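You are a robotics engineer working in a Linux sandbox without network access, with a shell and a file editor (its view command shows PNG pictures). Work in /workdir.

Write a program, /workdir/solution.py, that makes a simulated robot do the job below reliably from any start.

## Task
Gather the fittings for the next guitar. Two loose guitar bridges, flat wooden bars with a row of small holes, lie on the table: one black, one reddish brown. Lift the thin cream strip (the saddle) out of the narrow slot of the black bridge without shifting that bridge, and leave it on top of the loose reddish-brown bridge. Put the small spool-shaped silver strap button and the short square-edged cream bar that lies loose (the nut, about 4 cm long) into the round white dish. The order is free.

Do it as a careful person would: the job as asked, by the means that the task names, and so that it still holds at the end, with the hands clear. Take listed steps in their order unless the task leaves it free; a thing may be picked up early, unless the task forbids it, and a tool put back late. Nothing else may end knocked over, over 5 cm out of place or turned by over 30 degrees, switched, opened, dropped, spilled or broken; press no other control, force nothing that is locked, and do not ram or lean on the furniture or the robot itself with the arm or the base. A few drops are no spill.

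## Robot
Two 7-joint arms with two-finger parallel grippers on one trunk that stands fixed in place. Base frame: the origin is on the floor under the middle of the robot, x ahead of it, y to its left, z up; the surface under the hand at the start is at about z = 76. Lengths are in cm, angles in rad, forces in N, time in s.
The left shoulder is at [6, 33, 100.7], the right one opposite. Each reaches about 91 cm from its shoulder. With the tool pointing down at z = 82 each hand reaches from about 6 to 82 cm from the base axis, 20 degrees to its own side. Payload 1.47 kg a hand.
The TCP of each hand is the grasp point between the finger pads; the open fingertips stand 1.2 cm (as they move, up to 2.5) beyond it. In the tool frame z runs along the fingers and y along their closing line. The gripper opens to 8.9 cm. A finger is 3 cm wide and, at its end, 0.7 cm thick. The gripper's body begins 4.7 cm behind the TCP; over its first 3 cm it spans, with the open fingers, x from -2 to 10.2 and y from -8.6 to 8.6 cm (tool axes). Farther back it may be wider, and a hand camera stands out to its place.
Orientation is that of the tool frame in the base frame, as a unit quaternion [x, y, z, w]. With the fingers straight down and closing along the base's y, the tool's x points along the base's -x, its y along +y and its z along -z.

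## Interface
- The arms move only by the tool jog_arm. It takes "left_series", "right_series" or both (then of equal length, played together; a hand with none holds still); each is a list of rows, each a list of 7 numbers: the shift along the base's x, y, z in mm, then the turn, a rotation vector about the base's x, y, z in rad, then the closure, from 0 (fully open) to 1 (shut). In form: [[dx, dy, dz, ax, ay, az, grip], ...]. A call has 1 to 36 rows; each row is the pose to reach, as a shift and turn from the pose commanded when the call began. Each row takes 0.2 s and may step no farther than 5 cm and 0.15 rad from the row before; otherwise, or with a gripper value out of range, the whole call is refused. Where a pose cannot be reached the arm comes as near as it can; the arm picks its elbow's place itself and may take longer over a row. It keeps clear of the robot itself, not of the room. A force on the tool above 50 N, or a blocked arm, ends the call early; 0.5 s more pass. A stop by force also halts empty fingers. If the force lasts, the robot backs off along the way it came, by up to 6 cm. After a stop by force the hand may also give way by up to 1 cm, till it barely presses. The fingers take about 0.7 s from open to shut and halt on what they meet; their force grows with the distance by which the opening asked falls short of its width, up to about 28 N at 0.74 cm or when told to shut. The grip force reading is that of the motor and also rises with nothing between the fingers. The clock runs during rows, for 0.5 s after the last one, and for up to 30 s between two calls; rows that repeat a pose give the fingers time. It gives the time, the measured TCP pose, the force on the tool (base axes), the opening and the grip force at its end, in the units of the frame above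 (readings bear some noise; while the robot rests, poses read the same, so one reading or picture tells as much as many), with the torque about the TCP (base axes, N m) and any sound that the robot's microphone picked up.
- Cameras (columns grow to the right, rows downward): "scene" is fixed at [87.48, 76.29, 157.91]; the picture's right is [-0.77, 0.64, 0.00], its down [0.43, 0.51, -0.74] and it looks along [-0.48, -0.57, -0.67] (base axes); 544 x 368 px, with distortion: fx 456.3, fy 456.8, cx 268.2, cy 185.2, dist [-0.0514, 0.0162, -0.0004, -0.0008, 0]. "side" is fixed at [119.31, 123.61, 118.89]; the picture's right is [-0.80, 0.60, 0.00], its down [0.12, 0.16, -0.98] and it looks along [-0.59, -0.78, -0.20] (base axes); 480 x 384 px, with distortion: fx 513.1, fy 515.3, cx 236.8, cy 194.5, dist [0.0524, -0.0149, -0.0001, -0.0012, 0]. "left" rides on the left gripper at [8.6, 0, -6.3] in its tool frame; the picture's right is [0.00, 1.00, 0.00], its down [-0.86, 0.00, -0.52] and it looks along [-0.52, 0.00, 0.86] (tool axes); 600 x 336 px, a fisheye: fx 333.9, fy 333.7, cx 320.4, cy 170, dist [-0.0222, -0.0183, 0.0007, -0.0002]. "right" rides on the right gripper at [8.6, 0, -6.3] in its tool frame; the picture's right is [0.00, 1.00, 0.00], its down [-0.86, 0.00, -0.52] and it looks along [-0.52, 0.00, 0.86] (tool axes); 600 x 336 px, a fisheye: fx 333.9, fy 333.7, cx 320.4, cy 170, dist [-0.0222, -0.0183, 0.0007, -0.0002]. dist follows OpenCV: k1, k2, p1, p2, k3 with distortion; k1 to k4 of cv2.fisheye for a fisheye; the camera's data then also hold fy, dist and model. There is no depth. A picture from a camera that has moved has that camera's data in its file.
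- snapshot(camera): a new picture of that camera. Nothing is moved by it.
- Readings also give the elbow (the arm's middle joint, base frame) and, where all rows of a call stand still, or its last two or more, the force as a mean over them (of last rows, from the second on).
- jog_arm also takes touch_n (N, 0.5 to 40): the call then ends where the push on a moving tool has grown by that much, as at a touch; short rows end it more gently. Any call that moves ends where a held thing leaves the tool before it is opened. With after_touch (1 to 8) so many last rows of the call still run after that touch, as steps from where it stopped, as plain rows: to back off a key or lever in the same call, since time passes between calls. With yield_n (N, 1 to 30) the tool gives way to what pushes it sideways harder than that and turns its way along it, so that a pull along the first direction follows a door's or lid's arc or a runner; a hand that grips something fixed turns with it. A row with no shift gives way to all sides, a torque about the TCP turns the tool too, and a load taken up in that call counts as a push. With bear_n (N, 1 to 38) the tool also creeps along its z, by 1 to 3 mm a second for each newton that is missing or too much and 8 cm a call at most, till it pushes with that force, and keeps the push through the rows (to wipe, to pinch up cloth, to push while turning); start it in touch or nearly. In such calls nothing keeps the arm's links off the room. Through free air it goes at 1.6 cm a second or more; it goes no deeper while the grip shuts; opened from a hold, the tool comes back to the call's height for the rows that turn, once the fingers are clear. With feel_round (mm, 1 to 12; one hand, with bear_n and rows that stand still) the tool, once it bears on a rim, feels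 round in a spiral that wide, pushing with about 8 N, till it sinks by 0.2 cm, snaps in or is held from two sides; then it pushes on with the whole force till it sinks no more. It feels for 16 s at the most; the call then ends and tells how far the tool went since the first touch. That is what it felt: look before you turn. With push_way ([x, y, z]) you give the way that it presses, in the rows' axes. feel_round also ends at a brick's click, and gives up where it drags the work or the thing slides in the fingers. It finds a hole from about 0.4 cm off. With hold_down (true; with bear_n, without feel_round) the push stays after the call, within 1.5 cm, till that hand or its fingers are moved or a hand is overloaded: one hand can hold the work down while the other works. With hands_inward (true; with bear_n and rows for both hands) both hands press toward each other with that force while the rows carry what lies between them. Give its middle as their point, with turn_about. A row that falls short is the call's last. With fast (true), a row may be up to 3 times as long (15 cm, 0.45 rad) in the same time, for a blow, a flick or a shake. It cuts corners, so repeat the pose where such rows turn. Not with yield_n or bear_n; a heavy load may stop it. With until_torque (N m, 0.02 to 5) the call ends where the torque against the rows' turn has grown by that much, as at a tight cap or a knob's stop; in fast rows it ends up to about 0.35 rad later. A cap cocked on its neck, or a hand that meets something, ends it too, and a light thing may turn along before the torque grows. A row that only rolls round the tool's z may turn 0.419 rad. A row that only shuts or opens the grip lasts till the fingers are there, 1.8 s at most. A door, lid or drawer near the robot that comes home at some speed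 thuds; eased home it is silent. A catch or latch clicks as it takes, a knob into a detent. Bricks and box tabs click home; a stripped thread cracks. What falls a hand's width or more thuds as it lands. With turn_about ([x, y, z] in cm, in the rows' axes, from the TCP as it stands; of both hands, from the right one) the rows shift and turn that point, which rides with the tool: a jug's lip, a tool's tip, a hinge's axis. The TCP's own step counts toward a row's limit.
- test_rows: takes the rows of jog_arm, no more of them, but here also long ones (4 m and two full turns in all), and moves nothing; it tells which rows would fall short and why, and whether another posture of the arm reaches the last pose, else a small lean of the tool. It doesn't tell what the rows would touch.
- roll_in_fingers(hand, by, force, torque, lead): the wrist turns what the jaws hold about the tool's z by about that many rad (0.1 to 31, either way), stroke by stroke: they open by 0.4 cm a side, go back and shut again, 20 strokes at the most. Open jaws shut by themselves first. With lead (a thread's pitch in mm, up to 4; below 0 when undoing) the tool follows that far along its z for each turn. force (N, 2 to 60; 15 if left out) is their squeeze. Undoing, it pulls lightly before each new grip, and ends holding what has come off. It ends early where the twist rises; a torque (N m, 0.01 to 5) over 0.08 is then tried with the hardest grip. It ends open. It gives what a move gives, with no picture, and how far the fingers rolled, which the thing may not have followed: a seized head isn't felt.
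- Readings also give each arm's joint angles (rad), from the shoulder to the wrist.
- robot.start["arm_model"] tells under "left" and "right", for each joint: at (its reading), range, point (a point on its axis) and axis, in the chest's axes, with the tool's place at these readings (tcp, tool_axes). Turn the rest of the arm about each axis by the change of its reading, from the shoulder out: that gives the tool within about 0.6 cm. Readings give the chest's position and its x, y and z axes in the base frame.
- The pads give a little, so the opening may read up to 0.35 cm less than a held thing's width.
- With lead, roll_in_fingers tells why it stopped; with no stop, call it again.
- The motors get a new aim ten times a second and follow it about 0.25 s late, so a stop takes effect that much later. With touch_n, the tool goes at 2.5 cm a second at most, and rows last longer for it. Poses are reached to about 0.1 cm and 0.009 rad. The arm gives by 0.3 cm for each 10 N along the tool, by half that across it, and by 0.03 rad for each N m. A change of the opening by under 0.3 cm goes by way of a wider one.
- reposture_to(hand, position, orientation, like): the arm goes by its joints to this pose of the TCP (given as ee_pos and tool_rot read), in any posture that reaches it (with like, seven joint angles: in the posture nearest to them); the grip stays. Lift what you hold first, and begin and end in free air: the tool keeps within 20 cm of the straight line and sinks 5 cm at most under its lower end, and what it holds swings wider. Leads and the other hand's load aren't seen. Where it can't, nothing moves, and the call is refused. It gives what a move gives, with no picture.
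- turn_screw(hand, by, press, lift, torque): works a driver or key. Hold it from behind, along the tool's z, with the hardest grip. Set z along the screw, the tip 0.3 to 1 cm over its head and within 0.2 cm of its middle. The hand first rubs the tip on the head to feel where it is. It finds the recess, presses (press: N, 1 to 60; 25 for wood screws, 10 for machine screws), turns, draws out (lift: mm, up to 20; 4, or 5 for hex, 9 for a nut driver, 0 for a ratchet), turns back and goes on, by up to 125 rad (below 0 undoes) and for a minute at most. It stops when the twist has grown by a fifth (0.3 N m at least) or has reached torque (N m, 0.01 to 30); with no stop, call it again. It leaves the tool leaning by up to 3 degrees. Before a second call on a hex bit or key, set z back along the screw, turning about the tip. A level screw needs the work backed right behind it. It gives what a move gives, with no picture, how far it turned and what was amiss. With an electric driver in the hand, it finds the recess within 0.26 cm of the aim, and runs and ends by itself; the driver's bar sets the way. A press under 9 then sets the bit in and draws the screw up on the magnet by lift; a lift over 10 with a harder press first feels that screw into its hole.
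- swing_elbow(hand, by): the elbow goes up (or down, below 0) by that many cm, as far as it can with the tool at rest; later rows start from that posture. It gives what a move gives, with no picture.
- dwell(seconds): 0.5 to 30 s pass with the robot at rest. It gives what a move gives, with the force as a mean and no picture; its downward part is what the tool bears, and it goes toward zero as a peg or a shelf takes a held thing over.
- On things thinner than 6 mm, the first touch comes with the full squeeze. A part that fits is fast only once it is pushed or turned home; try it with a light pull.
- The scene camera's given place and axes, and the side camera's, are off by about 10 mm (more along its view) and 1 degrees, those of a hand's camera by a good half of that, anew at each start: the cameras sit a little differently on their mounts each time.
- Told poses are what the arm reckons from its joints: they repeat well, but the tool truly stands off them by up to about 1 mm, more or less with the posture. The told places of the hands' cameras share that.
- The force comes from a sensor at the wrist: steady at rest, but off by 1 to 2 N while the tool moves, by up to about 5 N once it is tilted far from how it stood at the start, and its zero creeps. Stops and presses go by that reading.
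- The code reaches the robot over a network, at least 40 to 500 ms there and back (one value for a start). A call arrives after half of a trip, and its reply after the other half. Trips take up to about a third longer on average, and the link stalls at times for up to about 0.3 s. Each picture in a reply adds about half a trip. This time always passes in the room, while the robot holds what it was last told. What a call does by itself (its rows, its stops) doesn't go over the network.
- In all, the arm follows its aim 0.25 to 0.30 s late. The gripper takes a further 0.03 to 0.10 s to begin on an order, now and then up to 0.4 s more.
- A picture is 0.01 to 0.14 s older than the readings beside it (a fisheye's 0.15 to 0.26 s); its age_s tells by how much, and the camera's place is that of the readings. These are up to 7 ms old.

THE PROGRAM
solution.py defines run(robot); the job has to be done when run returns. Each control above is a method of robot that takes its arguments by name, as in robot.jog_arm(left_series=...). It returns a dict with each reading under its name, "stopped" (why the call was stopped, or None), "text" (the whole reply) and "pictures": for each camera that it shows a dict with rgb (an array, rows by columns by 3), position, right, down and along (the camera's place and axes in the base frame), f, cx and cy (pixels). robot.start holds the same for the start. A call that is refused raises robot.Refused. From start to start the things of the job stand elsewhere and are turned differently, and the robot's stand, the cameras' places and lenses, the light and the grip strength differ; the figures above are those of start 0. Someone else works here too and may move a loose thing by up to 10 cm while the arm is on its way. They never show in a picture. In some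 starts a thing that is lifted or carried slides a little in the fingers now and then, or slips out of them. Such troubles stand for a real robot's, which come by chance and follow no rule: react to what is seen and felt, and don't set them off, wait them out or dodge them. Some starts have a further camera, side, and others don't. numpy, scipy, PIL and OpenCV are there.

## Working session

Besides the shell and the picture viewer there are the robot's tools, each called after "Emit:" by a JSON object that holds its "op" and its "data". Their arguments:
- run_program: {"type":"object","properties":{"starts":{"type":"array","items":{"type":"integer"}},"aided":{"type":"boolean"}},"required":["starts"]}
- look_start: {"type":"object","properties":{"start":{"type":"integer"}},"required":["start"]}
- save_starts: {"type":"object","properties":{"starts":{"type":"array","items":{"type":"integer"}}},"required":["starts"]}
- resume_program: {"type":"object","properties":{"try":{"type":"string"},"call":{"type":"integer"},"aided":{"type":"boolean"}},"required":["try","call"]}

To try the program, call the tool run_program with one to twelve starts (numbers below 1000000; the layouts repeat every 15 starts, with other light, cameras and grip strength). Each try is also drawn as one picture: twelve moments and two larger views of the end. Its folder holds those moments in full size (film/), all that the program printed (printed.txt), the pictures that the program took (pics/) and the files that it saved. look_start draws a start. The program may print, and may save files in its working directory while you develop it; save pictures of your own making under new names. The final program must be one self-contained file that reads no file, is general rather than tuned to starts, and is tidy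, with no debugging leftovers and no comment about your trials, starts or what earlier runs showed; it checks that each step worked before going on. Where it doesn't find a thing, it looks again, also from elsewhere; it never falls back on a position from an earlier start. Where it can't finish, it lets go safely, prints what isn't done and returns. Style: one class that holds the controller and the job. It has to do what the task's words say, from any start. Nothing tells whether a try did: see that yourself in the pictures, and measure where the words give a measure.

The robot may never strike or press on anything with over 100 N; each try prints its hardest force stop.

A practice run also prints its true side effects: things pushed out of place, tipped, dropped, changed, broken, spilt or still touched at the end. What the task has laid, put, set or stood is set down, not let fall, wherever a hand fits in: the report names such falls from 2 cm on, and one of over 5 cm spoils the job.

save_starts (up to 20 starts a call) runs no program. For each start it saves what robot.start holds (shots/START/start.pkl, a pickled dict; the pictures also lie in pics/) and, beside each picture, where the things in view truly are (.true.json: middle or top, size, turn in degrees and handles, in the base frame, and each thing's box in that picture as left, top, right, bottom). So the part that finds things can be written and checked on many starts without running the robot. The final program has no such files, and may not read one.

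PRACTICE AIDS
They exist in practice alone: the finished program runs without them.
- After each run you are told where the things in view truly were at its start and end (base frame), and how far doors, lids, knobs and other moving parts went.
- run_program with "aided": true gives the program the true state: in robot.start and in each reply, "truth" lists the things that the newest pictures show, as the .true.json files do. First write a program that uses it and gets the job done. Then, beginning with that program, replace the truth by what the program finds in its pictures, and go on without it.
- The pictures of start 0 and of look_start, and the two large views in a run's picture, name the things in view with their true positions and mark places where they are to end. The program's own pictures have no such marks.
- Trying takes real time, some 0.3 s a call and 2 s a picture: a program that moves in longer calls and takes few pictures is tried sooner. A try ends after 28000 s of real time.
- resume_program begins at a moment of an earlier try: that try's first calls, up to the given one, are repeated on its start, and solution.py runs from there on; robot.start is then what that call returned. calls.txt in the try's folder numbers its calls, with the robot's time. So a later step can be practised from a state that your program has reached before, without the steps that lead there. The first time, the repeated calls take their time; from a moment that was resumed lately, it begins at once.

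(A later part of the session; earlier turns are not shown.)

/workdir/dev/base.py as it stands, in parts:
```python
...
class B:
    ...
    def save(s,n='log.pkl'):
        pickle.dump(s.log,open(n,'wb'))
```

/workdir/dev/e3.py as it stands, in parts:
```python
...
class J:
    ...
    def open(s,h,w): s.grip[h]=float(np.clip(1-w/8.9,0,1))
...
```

View /tmp/m.png

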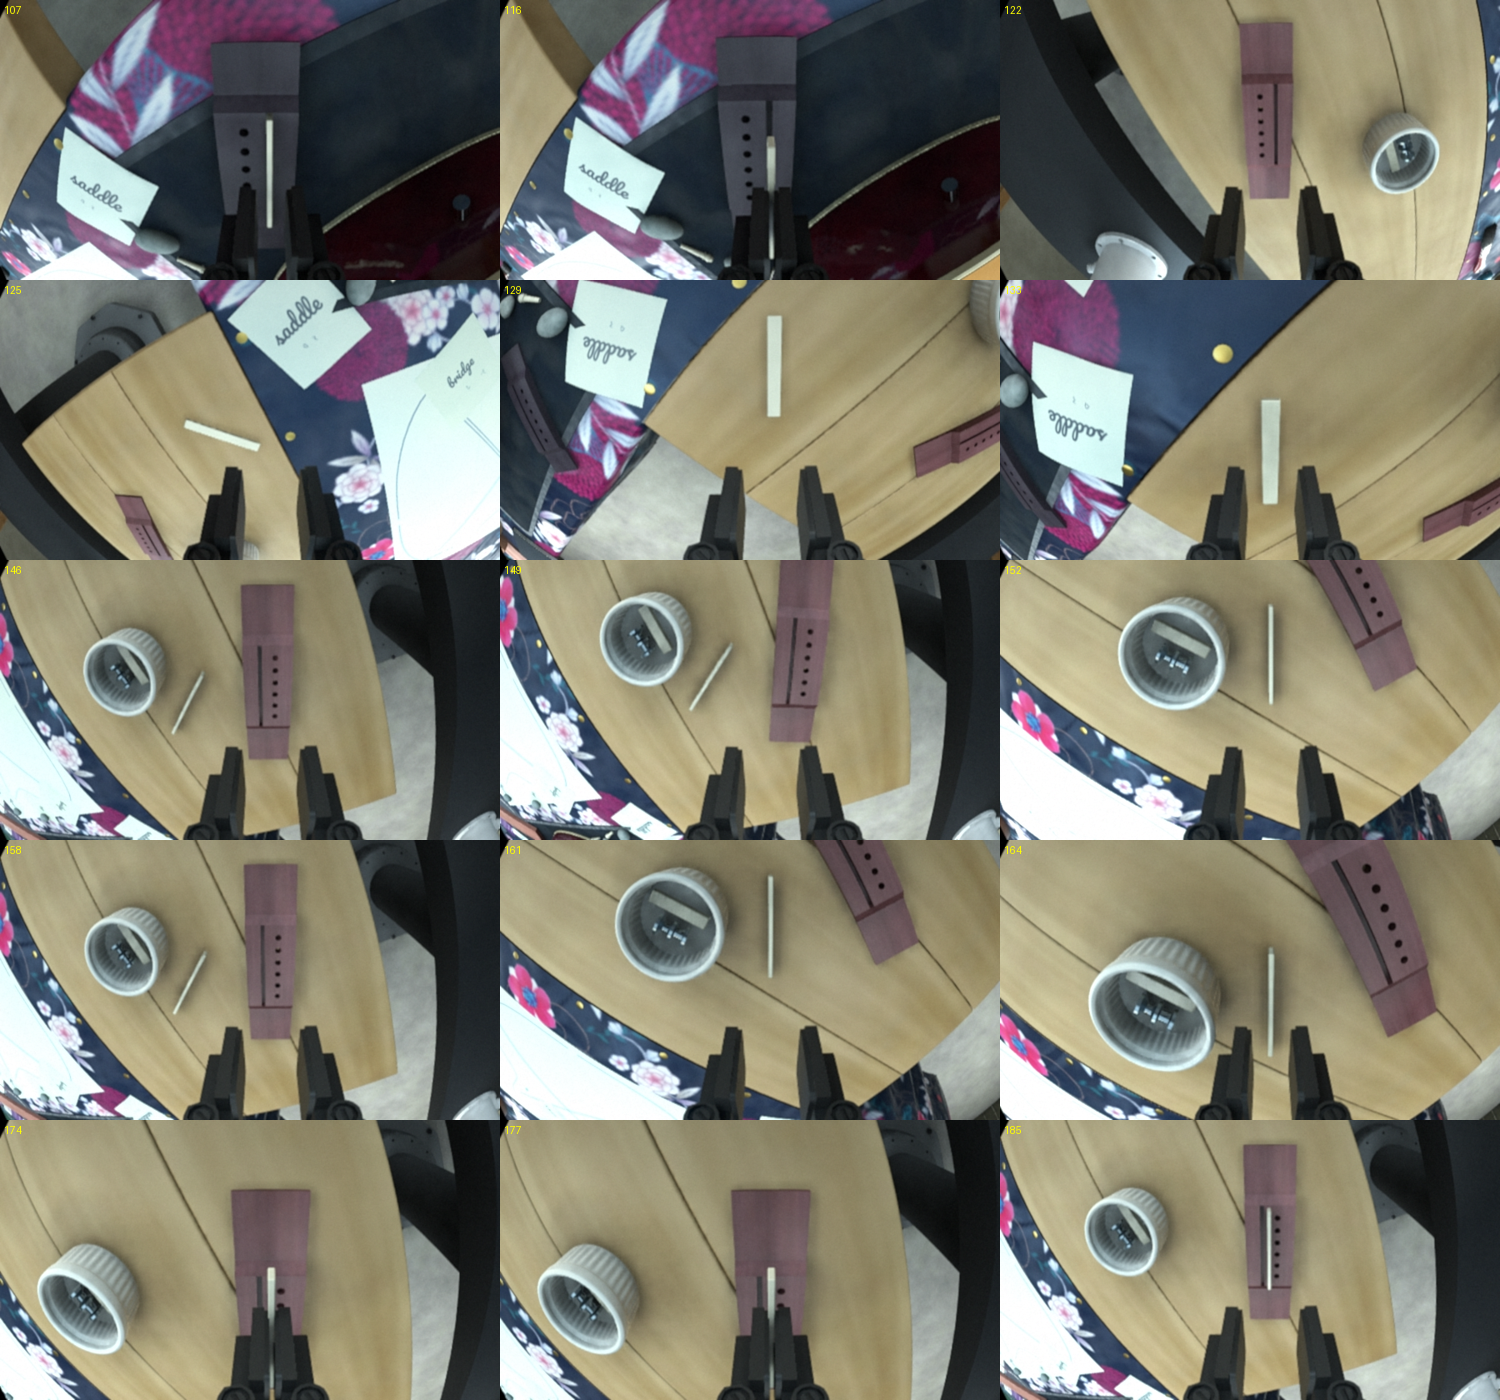

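Emit:
{"op": "run_program", "data": {"starts": [113,114,115,116,117,118,119,2040,3016,4007,5013,6004], "aided": false}}

```text
start 113: the program ran to its end; ended at 254 s after 160 calls; force stops 0; side effects: none; picture: runs/016_start113/film.png
truly, at the start (base frame, cm): bone saddle middle [69.2, 15.3, 77.1], turned -33.0 degrees; rosewood bridge middle [52.8, -16.6, 76.4], turned -159.0 degrees; strap button middle [45.4, -24.1, 76.7], turned -143.0 degrees; glue dish middle [53.0, -28.5, 77.7], turned -87.0 degrees; bone nut middle [50.1, -6.5, 76.3], turned 41.0 degrees; ebony bridge middle [68.9, 14.7, 76.7], turned -33.0 degrees; notebook cover middle [64.0, 57.9, 77.0], turned to -0.0 degrees (shut 0.0, open 170.0); black notebook middle [64.0, 57.9, 76.5], turned 8.0 degrees
truly, at the end (base frame, cm): bone saddle middle [52.8, -16.5, 77.0], turned -160.0 degrees; rosewood bridge middle [52.8, -16.6, 76.4], turned -159.0 degrees; strap button middle [53.2, -28.3, 77.5], turned -164.0 degrees; glue dish middle [53.0, -28.5, 77.7], turned -87.0 degrees; bone nut middle [53.5, -29.6, 77.1], turned 19.0 degrees; ebony bridge middle [68.9, 14.7, 76.7], turned -33.0 degrees; notebook cover middle [64.0, 57.9, 77.0], turned to -0.0 degrees (shut 0.0, open 170.0); black notebook middle [64.0, 57.9, 76.5], turned 8.0 degrees; glue brush middle [63.5, -54.0, 76.8], turned 92.0 degrees; moisture meter key middle [66.6, -75.4, 78.2], slid to -0.0 (shut 0.0, open 0.2); moisture meter middle [67.1, -73.5, 77.1], turned 75.0 degrees; beeswax block middle [77.0, -69.0, 77.0], turned 60.0 degrees; felt buffing block middle [77.0, -79.0, 77.5], turned 20.0 degrees
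truly, parts that move: notebook cover turns from 0 (shut) to 170 (open) degrees: -0 at the start, -0 to -0 on the way, -0 at the end; moisture meter key slides from 0 (shut) to 2 (open) mm: -0 at the start, -0 to -0 on the way, -0 at the end
saddle: it slipped out of the fingers; trying again
saddle: it slipped out of the fingers; trying again
All three fittings are in place.

start 114: the program ran to its end; ended at 187 s after 119 calls; force stops 0; side effects: none; picture: runs/016_start114/film.png
truly, at the start (base frame, cm): bone saddle middle [74.2, 20.3, 77.1], turned -33.0 degrees; rosewood bridge middle [48.1, -2.6, 76.4], turned -9.0 degrees; strap button middle [50.3, -15.8, 76.7], turned 26.0 degrees; glue dish middle [46.4, -25.3, 77.7], turned 23.0 degrees; bone nut middle [33.5, -16.9, 76.3], turned 78.0 degrees; ebony bridge middle [73.9, 19.7, 76.7], turned -33.0 degrees; notebook cover middle [69.0, 62.9, 77.0], turned to -0.0 degrees (shut 0.0, open 170.0); black notebook middle [69.0, 62.9, 76.5], turned 8.0 degrees
truly, at the end (base frame, cm): bone saddle middle [48.3, -2.7, 77.3], turned 171.0 degrees; rosewood bridge middle [48.1, -2.6, 76.4], turned -9.0 degrees; strap button middle [46.3, -25.1, 77.5], turned 59.0 degrees; glue dish middle [46.7, -25.4, 77.7], turned 22.0 degrees; bone nut middle [47.3, -25.8, 77.1], turned 60.0 degrees; ebony bridge middle [73.8, 19.7, 76.7], turned -34.0 degrees; notebook cover middle [69.0, 62.9, 77.0], turned to -0.0 degrees (shut 0.0, open 170.0); black notebook middle [69.0, 62.9, 76.5], turned 8.0 degrees; moisture meter key middle [71.6, -70.4, 78.2], slid to -0.0 (shut 0.0, open 0.2); moisture meter middle [72.1, -68.5, 77.1], turned 75.0 degrees; glue brush middle [68.5,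 -49.0, 76.8], turned 92.0 degrees; beeswax block middle [82.0, -64.0, 77.0], turned 60.0 degrees; felt buffing block middle [82.0, -74.0, 77.5], turned 20.0 degrees
truly, parts that move: notebook cover turns from 0 (shut) to 170 (open) degrees: -0 at the start, -0 to -0 on the way, -0 at the end; moisture meter key slides from 0 (shut) to 2 (open) mm: -0 at the start, -0 to -0 on the way, -0 at the end
All three fittings are in place.

start 115: the program ran to its end; ended at 179 s after 120 calls; force stops 0; side effects: none; picture: runs/016_start115/film.png
truly, at the start (base frame, cm): bone saddle middle [69.2, 10.3, 77.1], turned -33.0 degrees; rosewood bridge middle [43.7, -2.9, 76.4], turned -17.0 degrees; strap button middle [40.9, -29.3, 76.7], turned -110.0 degrees; glue dish middle [50.2, -23.6, 77.7], turned -57.0 degrees; bone nut middle [41.6, -15.7, 76.3], turned -158.0 degrees; ebony bridge middle [68.9, 9.7, 76.7], turned -33.0 degrees; notebook cover middle [64.0, 52.9, 77.0], turned to -0.0 degrees (shut 0.0, open 170.0); black notebook middle [64.0, 52.9, 76.5], turned 8.0 degrees
truly, at the end (base frame, cm): bone saddle middle [44.0, -2.8, 77.3], turned 164.0 degrees; rosewood bridge middle [43.7, -2.9, 76.4], turned -16.0 degrees; strap button middle [50.3, -23.0, 77.5], turned -171.0 degrees; glue dish middle [50.2, -23.6, 77.7], turned -57.0 degrees; bone nut middle [50.2, -24.7, 77.1], turned -175.0 degrees; ebony bridge middle [68.9, 9.8, 76.7], turned -33.0 degrees; glue brush middle [63.5, -59.0, 76.8], turned 92.0 degrees; notebook cover middle [64.0, 52.9, 77.0], turned to -0.0 degrees (shut 0.0, open 170.0); black notebook middle [64.0, 52.9, 76.5], turned 8.0 degrees; moisture meter key middle [66.6, -80.4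, 78.2], slid to -0.0 (shut 0.0, open 0.2); moisture meter middle [67.1, -78.5, 77.1], turned 75.0 degrees; beeswax block middle [77.0, -74.0, 77.0], turned 60.0 degrees
truly, parts that move: notebook cover turns from 0 (shut) to 170 (open) degrees: -0 at the start, -0 to -0 on the way, -0 at the end; moisture meter key slides from 0 (shut) to 2 (open) mm: -0 at the start, -0 to -0 on the way, -0 at the end
All three fittings are in place.

start 116: the program ran to its end; ended at 209 s after 122 calls; force stops 0; side effects: none; picture: runs/016_start116/film.png
truly, at the start (base frame, cm): bone saddle middle [69.2, 20.3, 77.1], turned -33.0 degrees; rosewood bridge middle [50.1, -5.7, 76.4], turned -62.0 degrees; strap button middle [30.2, -6.8, 76.7], turned -118.0 degrees; glue dish middle [43.7, -25.1, 77.7], turned 75.0 degrees; bone nut middle [48.4, -33.5, 76.3], turned -11.0 degrees; ebony bridge middle [68.9, 19.7, 76.7], turned -33.0 degrees; paper note middle [64.8, 8.3, 76.2], its own corners [[62.8, 2.9, 76.0], [69.9, 5.8, 76.1], [66.7, 13.6, 76.3], [59.6, 10.8, 76.0]], 100% lying open; pebble middle [70.1, 9.7, 76.9], turned 50.0 degrees; glue brush middle [63.5, -49.0, 76.8], turned 92.0 degrees; bridge pin middle [74.0, 9.7, 76.6], turned 25.0 degrees; pebble middle [76.8, 11.9, 76.9], turned 0.0 degrees; bridge pin middle [79.8, 11.2, 76.6], turned 12.0 degrees; paper note middle [79.0, -2.0, 76.1], its own corners [[76.9, -8.2, 76.0], [85.3, -3.7, 76.1], [81.1, 4.2, 76.0], [72.7, -0.2, 76.1]], 100% lying open
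truly, at the end (base frame, cm): bone saddle middle [50.4, -6.0, 77.3], turned 118.0 degrees; rosewood bridge middle [50.1, -5.7, 76.4], turned -62.0 degrees; strap button middle [44.1, -25.1, 77.5], turned -177.0 degrees; glue dish middle [43.8, -25.3, 77.7], turned 74.0 degrees; bone nut middle [43.9, -26.4, 77.1], turned 4.0 degrees; ebony bridge middle [68.9, 19.8, 76.7], turned -33.0 degrees; notebook cover middle [64.0, 62.9, 77.0], turned to -0.0 degrees (shut 0.0, open 170.0); black notebook middle [64.0, 62.9, 76.5], turned 8.0 degrees; moisture meter key middle [66.6, -70.4, 78.2], slid to -0.0 (shut 0.0, open 0.2); moisture meter middle [67.1, -68.5, 77.1], turned 75.0 degrees; glue brush middle [63.5, -49.0, 76.8], turned 92.0 degrees; beeswax block middle [77.0, -64.0, 77.0], turned 60.0 degrees; felt buffing block middle [77.0, -74.0, 77.5], turned 20.0 degrees
truly, parts that move: notebook cover turns from 0 (shut) to 170 (open) degrees: -0 at the start, -0 to -0 on the way, -0 at the end; moisture meter key slides from 0 (shut) to 2 (open) mm: -0 at the start, -0 to -0 on the way, -0 at the end
All three fittings are in place.

start 117: the program ran to its end; ended at 414 s after 240 calls; force stops 0; side effects: none; picture: runs/016_start117/film.png
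truly, at the start (base frame, cm): bone saddle middle [69.2, 10.3, 77.1], turned -33.0 degrees; rosewood bridge middle [31.6, -6.6, 76.4], turned -76.0 degrees; strap button middle [46.6, -11.0, 76.7], turned -128.0 degrees; glue dish middle [54.4, -28.5, 77.7], turned -68.0 degrees; bone nut middle [34.4, -37.7, 76.3], turned -53.0 degrees; ebony bridge middle [68.9, 9.7, 76.7], turned -33.0 degrees; paper note middle [64.8, -1.7, 76.2], its own corners [[62.8, -7.1, 76.0], [69.9, -4.2, 76.1], [66.7, 3.6, 76.3], [59.6, 0.8, 76.0]], 100% lying open; pebble middle [70.1, -0.3, 76.9], turned 50.0 degrees; bridge pin middle [74.0, -0.3, 76.6], turned 25.0 degrees; pebble middle [76.8, 1.9, 76.9], turned 0.0 degrees; glue brush middle [63.5, -59.0, 76.8], turned 92.0 degrees; bridge pin middle [79.8, 1.2, 76.6], turned 12.0 degrees
truly, at the end (base frame, cm): bone saddle middle [32.0, -6.6, 77.0], turned 104.0 degrees; rosewood bridge middle [31.6, -6.6, 76.4], turned -76.0 degrees; strap button middle [54.6, -28.2, 77.5], turned 144.0 degrees; glue dish middle [54.4, -28.6, 77.7], turned -68.0 degrees; bone nut middle [53.9, -29.1, 77.1], turned -36.0 degrees; ebony bridge middle [68.9, 9.7, 76.7], turned -33.0 degrees; glue brush middle [63.5, -59.0, 76.8], turned 92.0 degrees; notebook cover middle [64.0, 52.9, 77.0], turned to -0.0 degrees (shut 0.0, open 170.0); black notebook middle [64.0, 52.9, 76.5], turned 8.0 degrees; moisture meter key middle [66.6, -80.4, 78.2], slid to -0.0 (shut 0.0, open 0.2); moisture meter middle [67.1, -78.5, 77.1], turned 75.0 degrees; beeswax block middle [77.0, -74.0, 77.0], turned 60.0 degrees; felt buffing block middle [77.0, -84.0, 77.5], turned 20.0 degrees
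truly, parts that move: notebook cover turns from 0 (shut) to 170 (open) degrees: -0 at the start, -0 to -0 on the way, -0 at the end; moisture meter key slides from 0 (shut) to 2 (open) mm: -0 at the start, -0 to -0 on the way, -0 at the end
saddle: it slipped out of the fingers; trying again
saddle: the fingers did not close on it; trying again
saddle: the fingers did not come down beside it; trying again
saddle: the fingers did not close on it; trying again
saddle: the fingers did not close on it; trying again
saddle: the left hand fell short of its pose; trying again
saddle: it lies out of reach; trying again
saddle: the fingers did not come down beside it; trying again
saddle: it lies out of reach; trying again
All three fittings are in place.

start 118: the program ran to its end; ended at 182 s after 119 calls; force stops 0; side effects: none; picture: runs/016_start118/film.png
truly, at the start (base frame, cm): bone saddle middle [69.2, 20.3, 77.1], turned -33.0 degrees; rosewood bridge middle [43.8, 1.5, 76.4], turned -2.0 degrees; strap button middle [28.4, 1.9, 76.7], turned -21.0 degrees; glue dish middle [53.1, -31.2, 77.7], turned 159.0 degrees; bone nut middle [38.0, -5.6, 76.3], turned 167.0 degrees; ebony bridge middle [68.9, 19.7, 76.7], turned -33.0 degrees; notebook cover middle [64.0, 62.9, 77.0], turned to -0.0 degrees (shut 0.0, open 170.0); black notebook middle [64.0, 62.9, 76.5], turned 8.0 degrees
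truly, at the end (base frame, cm): bone saddle middle [44.1, 1.4, 77.3], turned 179.0 degrees; rosewood bridge middle [43.8, 1.5, 76.4], turned -2.0 degrees; strap button middle [53.4, -31.0, 77.5], turned -49.0 degrees; glue dish middle [53.1, -31.2, 77.7], turned 159.0 degrees; bone nut middle [52.4, -31.9, 77.1], turned 129.0 degrees; ebony bridge middle [68.9, 19.8, 76.7], turned -33.0 degrees; notebook cover middle [64.0, 62.9, 77.0], turned to -0.0 degrees (shut 0.0, open 170.0); black notebook middle [64.0, 62.9, 76.5], turned 8.0 degrees; moisture meter key middle [66.6, -70.4, 78.2], slid to -0.0 (shut 0.0, open 0.2); moisture meter middle [67.1, -68.5, 77.1], turned 75.0 degrees; glue brush middle [63.5, -49.0, 76.8], turned 92.0 degrees; beeswax block middle [77.0, -64.0, 77.0], turned 60.0 degrees; felt buffing block middle [77.0, -74.0, 77.5], turned 20.0 degrees
truly, parts that move: notebook cover turns from 0 (shut) to 170 (open) degrees: -0 at the start, -0 to -0 on the way, -0 at the end; moisture meter key slides from 0 (shut) to 2 (open) mm: -0 at the start, -0 to -0 on the way, -0 at the end
All three fittings are in place.

start 119: the program ran to its end; ended at 203 s after 119 calls; force stops 0; side effects: none; picture: runs/016_start119/film.png
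truly, at the start (base frame, cm): bone saddle middle [69.2, 15.3, 77.1], turned -33.0 degrees; rosewood bridge middle [53.3, -20.2, 76.4], turned -146.0 degrees; strap button middle [45.5, -0.6, 76.7], turned -109.0 degrees; glue dish middle [30.5, -24.9, 77.7], turned 55.0 degrees; bone nut middle [40.3, -30.1, 76.3], turned -110.0 degrees; ebony bridge middle [68.9, 14.7, 76.7], turned -33.0 degrees; notebook cover middle [64.0, 57.9, 77.0], turned to -0.0 degrees (shut 0.0, open 170.0); black notebook middle [64.0, 57.9, 76.5], turned 8.0 degrees
truly, at the end (base frame, cm): bone saddle middle [53.6, -20.2, 77.3], turned -146.0 degrees; rosewood bridge middle [53.3, -20.2, 76.4], turned -146.0 degrees; strap button middle [30.0, -24.8, 77.5], turned -95.0 degrees; glue dish middle [30.5, -24.9, 77.7], turned 55.0 degrees; bone nut middle [31.6, -25.1, 77.1], turned -96.0 degrees; ebony bridge middle [68.8, 14.7, 76.7], turned -33.0 degrees; notebook cover middle [64.0, 57.9, 77.0], turned to -0.0 degrees (shut 0.0, open 170.0); glue brush middle [63.5, -54.0, 76.8], turned 92.0 degrees; black notebook middle [64.0, 57.9, 76.5], turned 8.0 degrees; moisture meter key middle [66.6, -75.4, 78.2], slid to -0.0 (shut 0.0, open 0.2); moisture meter middle [67.1, -73.5, 77.1], turned 75.0 degrees; beeswax block middle [77.0, -69.0, 77.0], turned 60.0 degrees; felt buffing block middle [77.0, -79.0, 77.5], turned 20.0 degrees
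truly, parts that move: notebook cover turns from 0 (shut) to 170 (open) degrees: -0 at the start, -0 to -0 on the way, -0 at the end; moisture meter key slides from 0 (shut) to 2 (open) mm: -0 at the start, -0 to -0 on the way, -0 at the end
All three fittings are in place.

start 2040: the program ran to its end; ended at 193 s after 121 calls; force stops 0; side effects: none; picture: runs/016_start2040/film.png
truly, at the start (base frame, cm): bone saddle middle [74.2, 20.3, 77.1], turned -33.0 degrees; rosewood bridge middle [52.4, -10.7, 76.4], turned 109.0 degrees; strap button middle [35.8, 1.4, 76.7], turned 110.0 degrees; glue dish middle [63.2, -6.0, 77.7], turned 69.0 degrees; bone nut middle [43.5, -24.6, 76.3], turned -98.0 degrees; ebony bridge middle [73.9, 19.7, 76.7], turned -33.0 degrees; notebook cover middle [69.0, 62.9, 77.0], turned to -0.0 degrees (shut 0.0, open 170.0); black notebook middle [69.0, 62.9, 76.5], turned 8.0 degrees; glue brush middle [68.5, -49.0, 76.8], turned 92.0 degrees
truly, at the end (base frame, cm): bone saddle middle [52.6, -10.8, 77.3], turned 108.0 degrees; rosewood bridge middle [52.4, -10.7, 76.4], turned 108.0 degrees; strap button middle [63.0, -5.8, 77.5], turned 96.0 degrees; glue dish middle [63.2, -6.0, 77.7], turned 69.0 degrees; bone nut middle [64.5, -5.8, 77.1], turned -83.0 degrees; ebony bridge middle [73.8, 19.7, 76.7], turned -34.0 degrees; notebook cover middle [69.0, 62.9, 77.0], turned to -0.0 degrees (shut 0.0, open 170.0); black notebook middle [69.0, 62.9, 76.5], turned 8.0 degrees; moisture meter key middle [71.6, -70.4, 78.2], slid to -0.0 (shut 0.0, open 0.2); glue brush middle [68.5, -49.0, 76.8], turned 92.0 degrees; moisture meter middle [72.1, -68.5, 77.1], turned 75.0 degrees; beeswax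 block middle [82.0, -64.0, 77.0], turned 60.0 degrees; felt buffing block middle [82.0, -74.0, 77.5], turned 20.0 degrees
truly, parts that move: notebook cover turns from 0 (shut) to 170 (open) degrees: -0 at the start, -0 to -0 on the way, -0 at the end; moisture meter key slides from 0 (shut) to 2 (open) mm: -0 at the start, -0 to -0 on the way, -0 at the end
All three fittings are in place.

start 3016: the program ran to its end; ended at 230 s after 120 calls; force stops 0; side effects: none; picture: runs/016_start3016/film.png
truly, at the start (base frame, cm): bone saddle middle [69.2, 10.3, 77.1], turned -33.0 degrees; rosewood bridge middle [35.8, -19.1, 76.4], turned -112.0 degrees; strap button middle [38.4, -2.6, 76.7], turned 70.0 degrees; glue dish middle [46.1, -25.8, 77.7], turned 178.0 degrees; bone nut middle [32.1, -0.5, 76.3], turned 138.0 degrees; ebony bridge middle [68.9, 9.7, 76.7], turned -33.0 degrees; notebook cover middle [64.0, 52.9, 77.0], turned to -0.0 degrees (shut 0.0, open 170.0); black notebook middle [64.0, 52.9, 76.5], turned 8.0 degrees
truly, at the end (base frame, cm): bone saddle middle [35.8, -18.9, 77.3], turned -112.0 degrees; rosewood bridge middle [35.8, -19.1, 76.4], turned -112.0 degrees; strap button middle [46.6, -25.5, 77.5], turned 97.0 degrees; glue dish middle [46.1, -25.8, 77.7], turned 179.0 degrees; bone nut middle [45.3, -26.0, 77.1], turned 100.0 degrees; ebony bridge middle [68.9, 9.8, 76.7], turned -33.0 degrees; glue brush middle [63.5, -59.0, 76.8], turned 92.0 degrees; notebook cover middle [64.0, 52.9, 77.0], turned to -0.0 degrees (shut 0.0, open 170.0); black notebook middle [64.0, 52.9, 76.5], turned 8.0 degrees; moisture meter key middle [66.6, -80.4, 78.2], slid to -0.0 (shut 0.0, open 0.2);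 moisture meter middle [67.1, -78.5, 77.1], turned 75.0 degrees; beeswax block middle [77.0, -74.0, 77.0], turned 60.0 degrees; felt buffing block middle [77.0, -84.0, 77.5], turned 20.0 degrees
truly, parts that move: notebook cover turns from 0 (shut) to 170 (open) degrees: -0 at the start, -0 to -0 on the way, -0 at the end; moisture meter key slides from 0 (shut) to 2 (open) mm: -0 at the start, -0 to -0 on the way, -0 at the end
All three fittings are in place.

start 4007: the program ran to its end; ended at 252 s after 150 calls; force stops 0; side effects: none; picture: runs/016_start4007/film.png
truly, at the start (base frame, cm): bone saddle middle [69.2, 20.3, 77.1], turned -33.0 degrees; rosewood bridge middle [39.3, 8.5, 76.4], turned 166.0 degrees; strap button middle [40.9, -7.4, 76.7], turned 60.0 degrees; glue dish middle [33.5, -24.8, 77.7], turned -174.0 degrees; bone nut middle [48.0, -27.5, 76.3], turned -103.0 degrees; ebony bridge middle [68.9, 19.7, 76.7], turned -33.0 degrees; notebook cover middle [64.0, 62.9, 77.0], turned to -0.0 degrees (shut 0.0, open 170.0); black notebook middle [64.0, 62.9, 76.5], turned 8.0 degrees
truly, at the end (base frame, cm): bone saddle middle [39.1, 8.4, 77.0], turned 166.0 degrees; rosewood bridge middle [39.3, 8.5, 76.4], turned 166.0 degrees; strap button middle [33.2, -24.5, 77.5], turned 87.0 degrees; glue dish middle [33.4, -24.8, 77.7], turned -174.0 degrees; bone nut middle [34.3, -24.7, 77.1], turned -93.0 degrees; ebony bridge middle [68.9, 19.7, 76.7], turned -33.0 degrees; notebook cover middle [64.0, 62.9, 77.0], turned to -0.0 degrees (shut 0.0, open 170.0); black notebook middle [64.0, 62.9, 76.5], turned 8.0 degrees; moisture meter key middle [66.6, -70.4, 78.2], slid to -0.0 (shut 0.0, open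 0.2); moisture meter middle [67.1, -68.5, 77.1], turned 75.0 degrees; glue brush middle [63.5, -49.0, 76.8], turned 92.0 degrees; beeswax block middle [77.0, -64.0, 77.0], turned 60.0 degrees; felt buffing block middle [77.0, -74.0, 77.5], turned 20.0 degrees
truly, parts that move: notebook cover turns from 0 (shut) to 170 (open) degrees: -0 at the start, -0 to -0 on the way, -0 at the end; moisture meter key slides from 0 (shut) to 2 (open) mm: -0 at the start, -0 to -0 on the way, -0 at the end
saddle: it slipped out of the fingers; trying again
saddle: it is no longer under the hand; trying again
All three fittings are in place.

start 5013: the program ran to its end; ended at 843 s after 413 calls; force stops 0; side effects: none; picture: runs/016_start5013/film.png
truly, at the start (base frame, cm): bone saddle middle [74.2, 15.3, 77.1], turned -33.0 degrees; rosewood bridge middle [50.6, 2.9, 76.4], turned 16.0 degrees; strap button middle [42.0, -29.0, 76.7], turned -100.0 degrees; glue dish middle [55.0, -27.3, 77.7], turned 33.0 degrees; bone nut middle [60.7, -18.8, 76.3], turned 59.0 degrees; ebony bridge middle [73.9, 14.7, 76.7], turned -33.0 degrees; notebook cover middle [69.0, 57.9, 77.0], turned to -0.0 degrees (shut 0.0, open 170.0); black notebook middle [69.0, 57.9, 76.5], turned 8.0 degrees; glue brush middle [68.5, -54.0, 76.8], turned 92.0 degrees
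truly, at the end (base frame, cm): bone saddle middle [50.7, 2.8, 77.3], turned -164.0 degrees; rosewood bridge middle [50.6, 2.9, 76.4], turned 16.0 degrees; strap button middle [42.0, -29.0, 76.7], turned -100.0 degrees; glue dish middle [55.0, -27.3, 77.7], turned 33.0 degrees; bone nut middle [60.7, -18.8, 76.3], turned 59.0 degrees; ebony bridge middle [73.8, 14.7, 76.7], turned -34.0 degrees; notebook cover middle [69.0, 57.9, 77.0], turned to -0.0 degrees (shut 0.0, open 170.0); glue brush middle [68.5, -54.0, 76.8], turned 92.0 degrees; black notebook middle [69.0, 57.9, 76.5], turned 8.0 degrees; moisture meter key middle [71.6, -75.4, 78.2], slid to -0.0 (shut 0.0, open 0.2); moisture meter middle [72.1, -73.5, 77.1], turned 75.0 degrees; beeswax block middle [82.0, -69.0, 77.0], turned 60.0 degrees
truly, parts that move: notebook cover turns from 0 (shut) to 170 (open) degrees: -0 at the start, -0 to -0 on the way, -0 at the end; moisture meter key slides from 0 (shut) to 2 (open) mm: -0 at the start, -0 to -0 on the way, -0 at the end
nut: the nut was not found
button: the button was not found
nut: the nut was not found
button: the button was not found
Not done: the nut is not in the dish; the button is not in the dish

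start 6004: the program ran to its end; ended at 234 s after 146 calls; force stops 0; side effects: none; picture: runs/016_start6004/film.png
truly, at the start (base frame, cm): bone saddle middle [74.2, 20.3, 77.1], turned -33.0 degrees; rosewood bridge middle [55.0, 9.9, 76.4], turned -180.0 degrees; strap button middle [61.4, -14.9, 76.7], turned -126.0 degrees; glue dish middle [54.4, 2.3, 77.7], turned -15.0 degrees; bone nut middle [46.7, -30.9, 76.3], turned 49.0 degrees; ebony bridge middle [73.9, 19.7, 76.7], turned -33.0 degrees; notebook cover middle [69.0, 62.9, 77.0], turned to -0.0 degrees (shut 0.0, open 170.0); black notebook middle [69.0, 62.9, 76.5], turned 8.0 degrees
truly, at the end (base frame, cm): bone saddle middle [55.4, 10.2, 77.0], turned -179.0 degrees; rosewood bridge middle [55.0, 10.0, 76.4], turned -179.0 degrees; strap button middle [54.2, 2.6, 77.5], turned -98.0 degrees; glue dish middle [54.4, 2.3, 77.7], turned -15.0 degrees; bone nut middle [55.6, 2.0, 77.1], turned 74.0 degrees; ebony bridge middle [73.9, 19.8, 76.7], turned -33.0 degrees; notebook cover middle [69.0, 62.9, 77.0], turned to -0.0 degrees (shut 0.0, open 170.0); black notebook middle [69.0, 62.9, 76.5], turned 8.0 degrees; moisture meter key middle [71.6, -70.4, 78.2], slid to -0.0 (shut 0.0, open 0.2); glue brush middle [68.5, -49.0, 76.8], turned 92.0 degrees; moisture meter middle [72.1, -68.5, 77.1], turned 75.0 degrees; beeswax block middle [82.0, -64.0, 77.0], turned 60.0 degrees; felt buffing block middle [82.0, -74.0, 77.5], turned 20.0 degrees
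truly, parts that move: notebook cover turns from 0 (shut) to 170 (open) degrees: -0 at the start, -0 to -0 on the way, -0 at the end; moisture meter key slides from 0 (shut) to 2 (open) mm: -0 at the start, -0 to -0 on the way, -0 at the end
saddle: it slipped out of the fingers; trying again
All three fittings are in place.
```

```bash
cd /workdir/runs/016_start5013/pics; ls | grep png | tr '\n' ' '; python -c "
from PIL import Image, ImageDraw
import glob
ns=sorted(glob.glob('*_right.png'))[:15]
W,H=500,280
m=Image.new('RGB',(W*3,H*5))
for k,n in enumerate(ns):
    im=Image.open(n).convert('RGB').resize((W,H)); ImageDraw.Draw(im).text((4,4),n,fill='yellow'); m.paste(im,(k%3*W,k//3*H))
m.save('/tmp/m.png')"; ls /workdir/dev
```

```text
000_left.png 000_right.png 000_scene.png 000_side.png 006_right.png 014_right.png 019_right.png 023_right.png 029_right.png 032_right.png 036_right.png 040_right.png 044_right.png 047_right.png 051_right.png 055_right.png 062_left.png 065_left.png 069_left.png 072_left.png 076_left.png 080_left.png 083_left.png 087_left.png 094_right.png 098_right.png 105_left.png 108_left.png 111_left.png 115_left.png 122_right.png 125_right.png 128_right.png 132_right.png 135_right.png 138_right.png 144_right.png 147_right.png 150_right.png 154_right.png 157_right.png 162_right.png 165_right.png 170_right.png 173_right.png 176_right.png 180_right.png 183_right.png 190_left.png 193_left.png 196_left.png 200_left.png 205_right.png 209_right.png 215_left.png 218_left.png 222_left.png 225_left.png 232_right.png 235_right.png 243_left.png 246_left.png 249_left.png 257_left.png 260_left.png 263_left.png 271_left.png 278_right.png 282_right.png 285_right.png 288_right.png 291_right.png 294_right.png 297_right.png 301_right.png 307_left.png 310_left.png 313_left.png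 317_left.png 323_right.png 326_right.png 330_right.png 336_left.png 339_left.png 342_left.png 345_left.png 351_right.png 354_right.png 357_right.png 360_right.png 363_right.png 366_right.png 371_right.png 374_right.png 377_right.png 380_right.png 383_right.png 386_right.png 390_right.png 393_right.png 396_right.png 399_right.png 402_right.png 405_right.png 409_right.png 415_left.png 418_left.png 421_left.png 424_left.png 430_right.png 433_right.png 439_left.png 442_left.png 445_left.png 448_left.png 455_right.png 458_right.png base.py
build.sh
data.py
det.py
e1.py
e2.py
e3.py
fix.pkl
main.py
main_v1.py
main_v2.py
mont.py
off.py
show.py
sum.py
t1.py
t10.py
t11.py
t12.py
t13.py
t14.py
t15.py
t16.py
t17.py
t18.py
t2.py
t3.py
t4.py
t5.py
t6.py
t7.py
t8.py
t9.py
vis.py
wrap.py
x_drop.py
x_flat.py
x_relay.py
```

View /tmp/m.png

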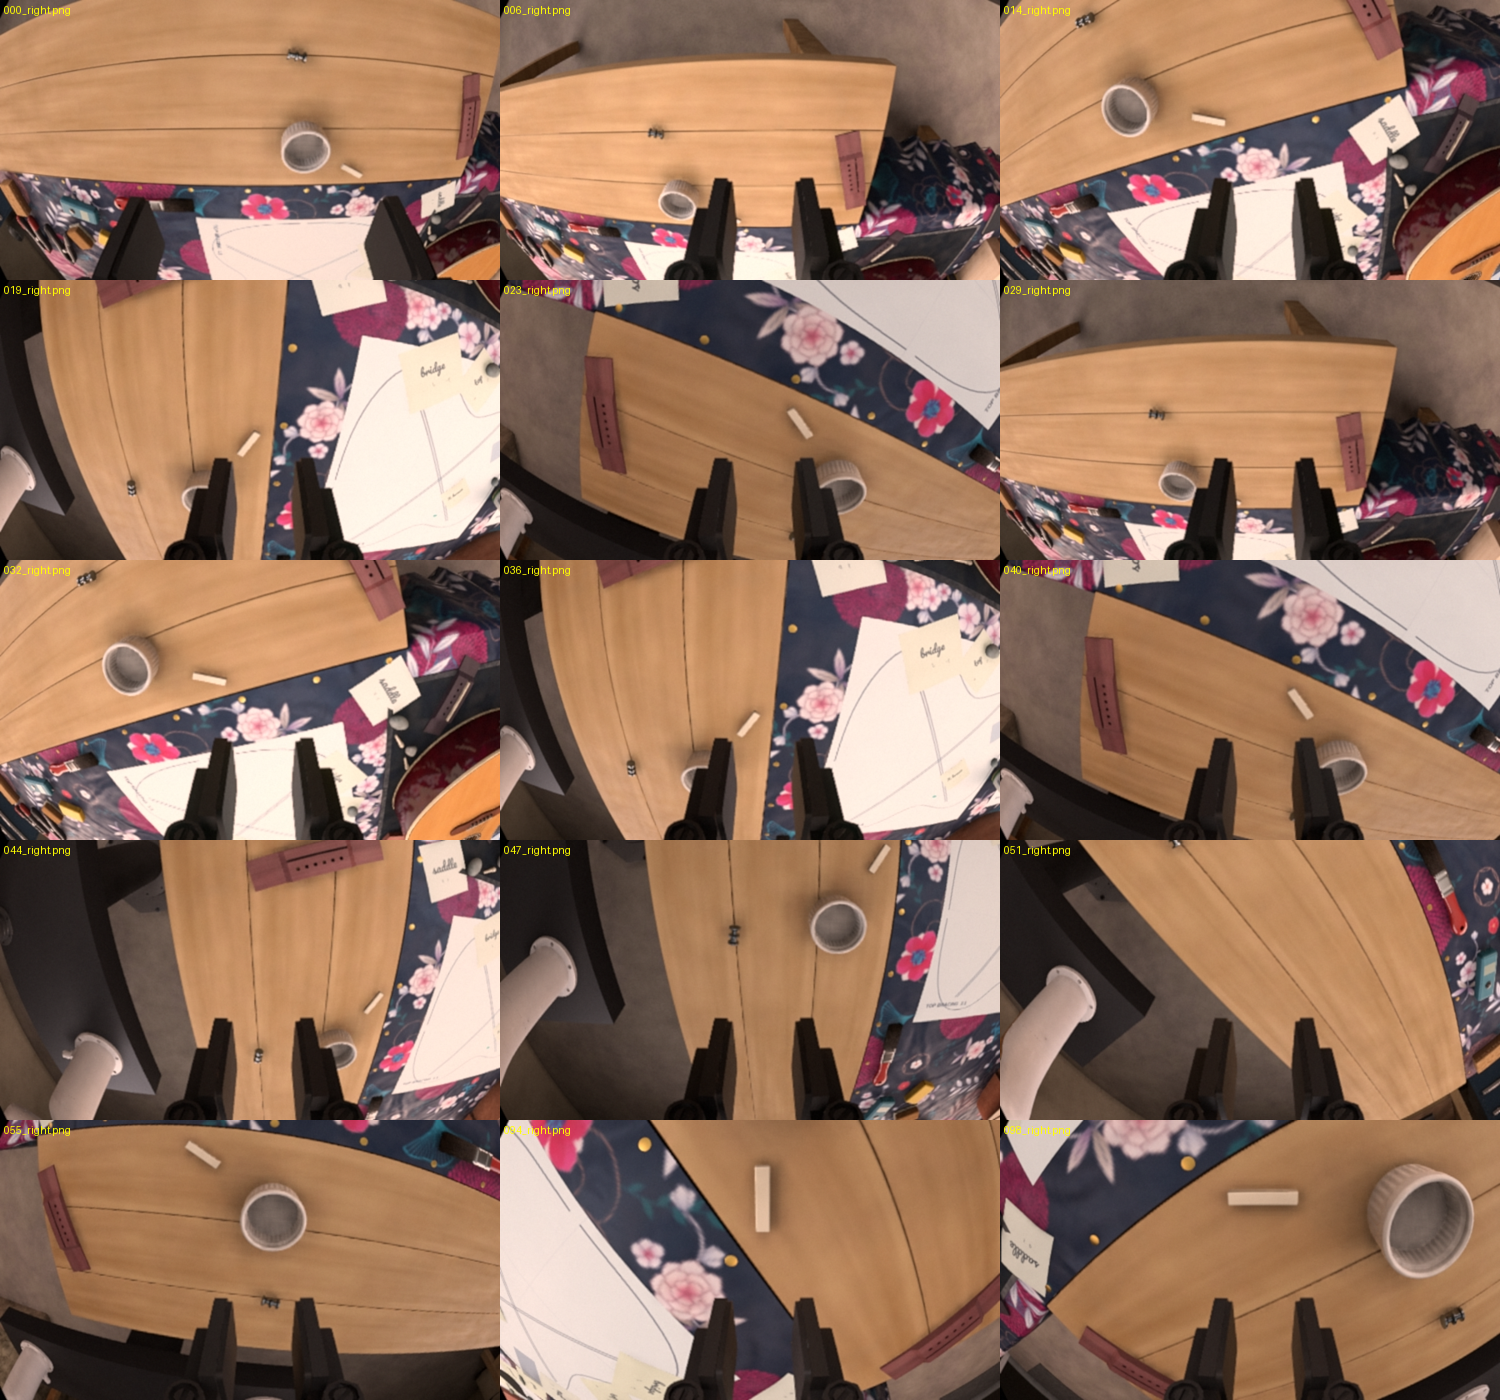

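```bash
cd /workdir/dev; cat off.py; echo ------; cat data.py | head -60; echo -----; cat wrap.py; cat build.sh; ls ../runs | wc -l; ls ../shots | tr '\n' ' '; cat ../runs/016_start5013/pics/006_right.json; nproc
```

```text
import sys,time,types; sys.path.insert(0,'dev')
from main import *; from data import *
def job(st): return FittingsJob(types.SimpleNamespace(start=st))
def view(J,e): return J.make_view(e['hand'],e['pic'],e['width'])
------
import pickle,glob,re,numpy as np
from scipy.spatial.transform import Rotation
def runs(pat='runs/00[45]_start*'):
    for d in sorted(glob.glob(pat),key=lambda d:int(d.split('start')[1])):
        s=int(d.split('start')[1])
        yield s,pickle.load(open(f'shots/{s}/start.pkl','rb')),pickle.load(open(d+'/log.pkl','rb'))
-----


# ---------------- development wrapper
import pickle, sys, time, traceback
_f = open('dev.txt', 'w')
NAMES = {'nut': 'bone nut', 'saddle': 'bone saddle', 'rosewood': 'rosewood bridge', 'dish': 'glue dish', 'button': 'strap button', 'ebony': 'ebony bridge'}
np.set_printoptions(suppress=True, precision=2, linewidth=200)
def dbg(*a): print(*a, file=_f, flush=True)
class Dev(FittingsJob):
    log, T = [], {}
    def t(self): return '%6.1f' % self.state['time_s']
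    def note(self, r):
        for t in r.get('truth', []):
            if t['name'] in NAMES.values():
                o = self.T.get(t['name'])
                if o and np.linalg.norm(np.subtract(o['centre'], t['centre'])) > 0.25:
                    dbg(self.t(), '   TRUTH', t['name'], o['centre'], o['yaw'], '->', t['centre'], t['yaw'], t['tilt'])
                self.T[t['name']] = t
    def look(self, hand):
        r = self.robot.snapshot(camera=hand); self.note(r)
        tag = sys._getframe(1).f_code.co_name
        v = self.make_view(hand, r['pictures'][hand], self.opening(hand)); v.n = len(self.log); v.truth = dict(self.T)
        self.log.append(dict(tag=tag, hand=hand, pic=r['pictures'][hand], truth=dict(self.T), width=self.opening(hand), tcp=self.state[hand + '_ee_pos'],
                             held=self.held, fix=dict(self.camera_fix), cast={h: c.copy() for h, c in self.colour_cast.items()}, known=dict(self.known)))
        dbg(self.t(), 'look', v.n, tag, hand, self.aim[hand], 'q', np.array(self.state[hand + '_joint angles'])[[0, 1, 2, 6]], 'w', self.opening(hand))
        return v
    def err(self, name, f, view):
        o = '%s %.2f %s' % (f.kind, f.score, f.xy)
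        t = view.truth.get(NAMES[name])
        if t:
            a = np.radians(t['yaw']); d = f.xy - t['centre'][:2]
            o += ' err(%+.2f,%+.2f%s)' % (d @ axis(a), d @ axis(a + np.pi / 2), '' if f.yaw is None else ',%.1f' % np.degrees(wrap(f.yaw - a, np.pi)))
        return o
    def find(self, name, view, centre, half):
        F = super().find(name, view, centre, half)
        dbg('         find', name, view.n, ' | '.join(self.err(name, f, view) for f in F[:2] if f is F[0] or f.score > 0.3))
        return F
    def find_bars(self, view, kind, centre, half, base=0.0):
        F = super().find_bars(view, kind, centre, half, base)
        if np.max(half) < 5: dbg('         bars', kind, ' | '.join(self.err('nut' if 'nut' in kind else 'saddle', f, view) for f in F[:2]))
        return F
    def find_button(self, view, centre, half, base=0.0):
        F = super().find_button(view, centre, half, base)
        if np.max(half) < 5: dbg('         button', ' | '.join(self.err('button', f, view) for f in sorted(F, key=lambda f: -f.score)[:2]))
        return F
    def hole_row(self, *a):
        r = super().hole_row(*a)
        if sys._getframe(1).f_code.co_name == 'pick': dbg('         holes %.2f' % r)
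        return r
    def matching_rays(self, views, search):
        r = super().matching_rays(views, search); self.counts.append(len(r[0])); return r
    def calibrate(self, views):
        self.counts = []; super().calibrate(views); h = views[0].hand; fr = self.finger_rays(views)
        dbg(self.t(), 'CALIB', h, self.camera_fix[h] * [1, 1, 1, 57.3, 57.3, 57.3], self.counts, None if fr is None else self.finger_errors(views[0], fr, self.camera_fix[h]))
    def feel_down(self, hand, expected, force=TOUCH):
        z = super().feel_down(hand, expected, force)
        dbg(self.t(), 'touch', sys._getframe(1).f_code.co_name, self.aim[hand], 'off', None if z is None else round(z - expected, 2)); return z
    def reposture(self, hand, pose):
        dbg(self.t(), 'REPOSTURE', hand, pose); super().reposture(hand, pose)
    def jog(self, hand, poses, touch=None):
        try: return super().jog(hand, poses, touch)
        except Exception as e:
            dbg(self.t(), 'JOGFAIL', repr(e), [f.name for f in traceback.extract_stack()[-6:-1]], poses[-1], self.aim[hand], self.state[hand + '_joint angles']); raise
    def pick(self, hand, item):
        try: super().pick(hand, item)
        except Exception as e: dbg(self.t(), 'PICKFAIL', item, repr(e), self.opening(hand)); raise
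        dbg(self.t(), 'HELD', item, self.held.width)
    def set_opening(self, hand, width, wait=False):
        super().set_opening(hand, width, wait)
        if wait and width < self.opening(hand) - 0.1 or width <= 0 and wait: dbg('         closed', self.opening(hand))
    def arrived(self, item):
        r = super().arrived(item); dbg(self.t(), 'ARRIVED', item, r); return r
    def set_aside(self, hands):
        dbg(self.t(), 'SET ASIDE', hands); super().set_aside(hands)
#EXTRA
def run(robot):
    j = Dev(robot); j.note(robot.start)
    try: j.run()
    finally:
        dbg(j.t(), 'END', time.process_time())
        pickle.dump(dict(log=j.log, start=robot.start, bench=j.bench), open('log.pkl', 'wb'))
#!/bin/bash
cd /workdir
python3 - "$@" <<'P'
import sys
w=open('dev/wrap.py').read()
if len(sys.argv)>1: w=w.replace('#EXTRA',open(sys.argv[1]).read())
open('solution.py','w').write(open('dev/main.py').read()+w)
P
python3 -c "import ast;ast.parse(open('/workdir/solution.py').read())"
87
0 1 10 11 12 13 14 15 16 17 18 19 2 3 4 5 6 7 8 9 {"position": [21.42, -11.97, 112.29], "right": [0.0011, 1.0, -0.0009], "down": [0.8532, -0.0004, 0.5216], "along": [0.5216, -0.0014, -0.8532], "f": 333.9, "cx": 320.4, "cy": 170.0, "fy": 333.7, "dist": [-0.0222, -0.0183, 0.0007, -0.0002], "model": "fisheye", "age_s": 0.226}2
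```

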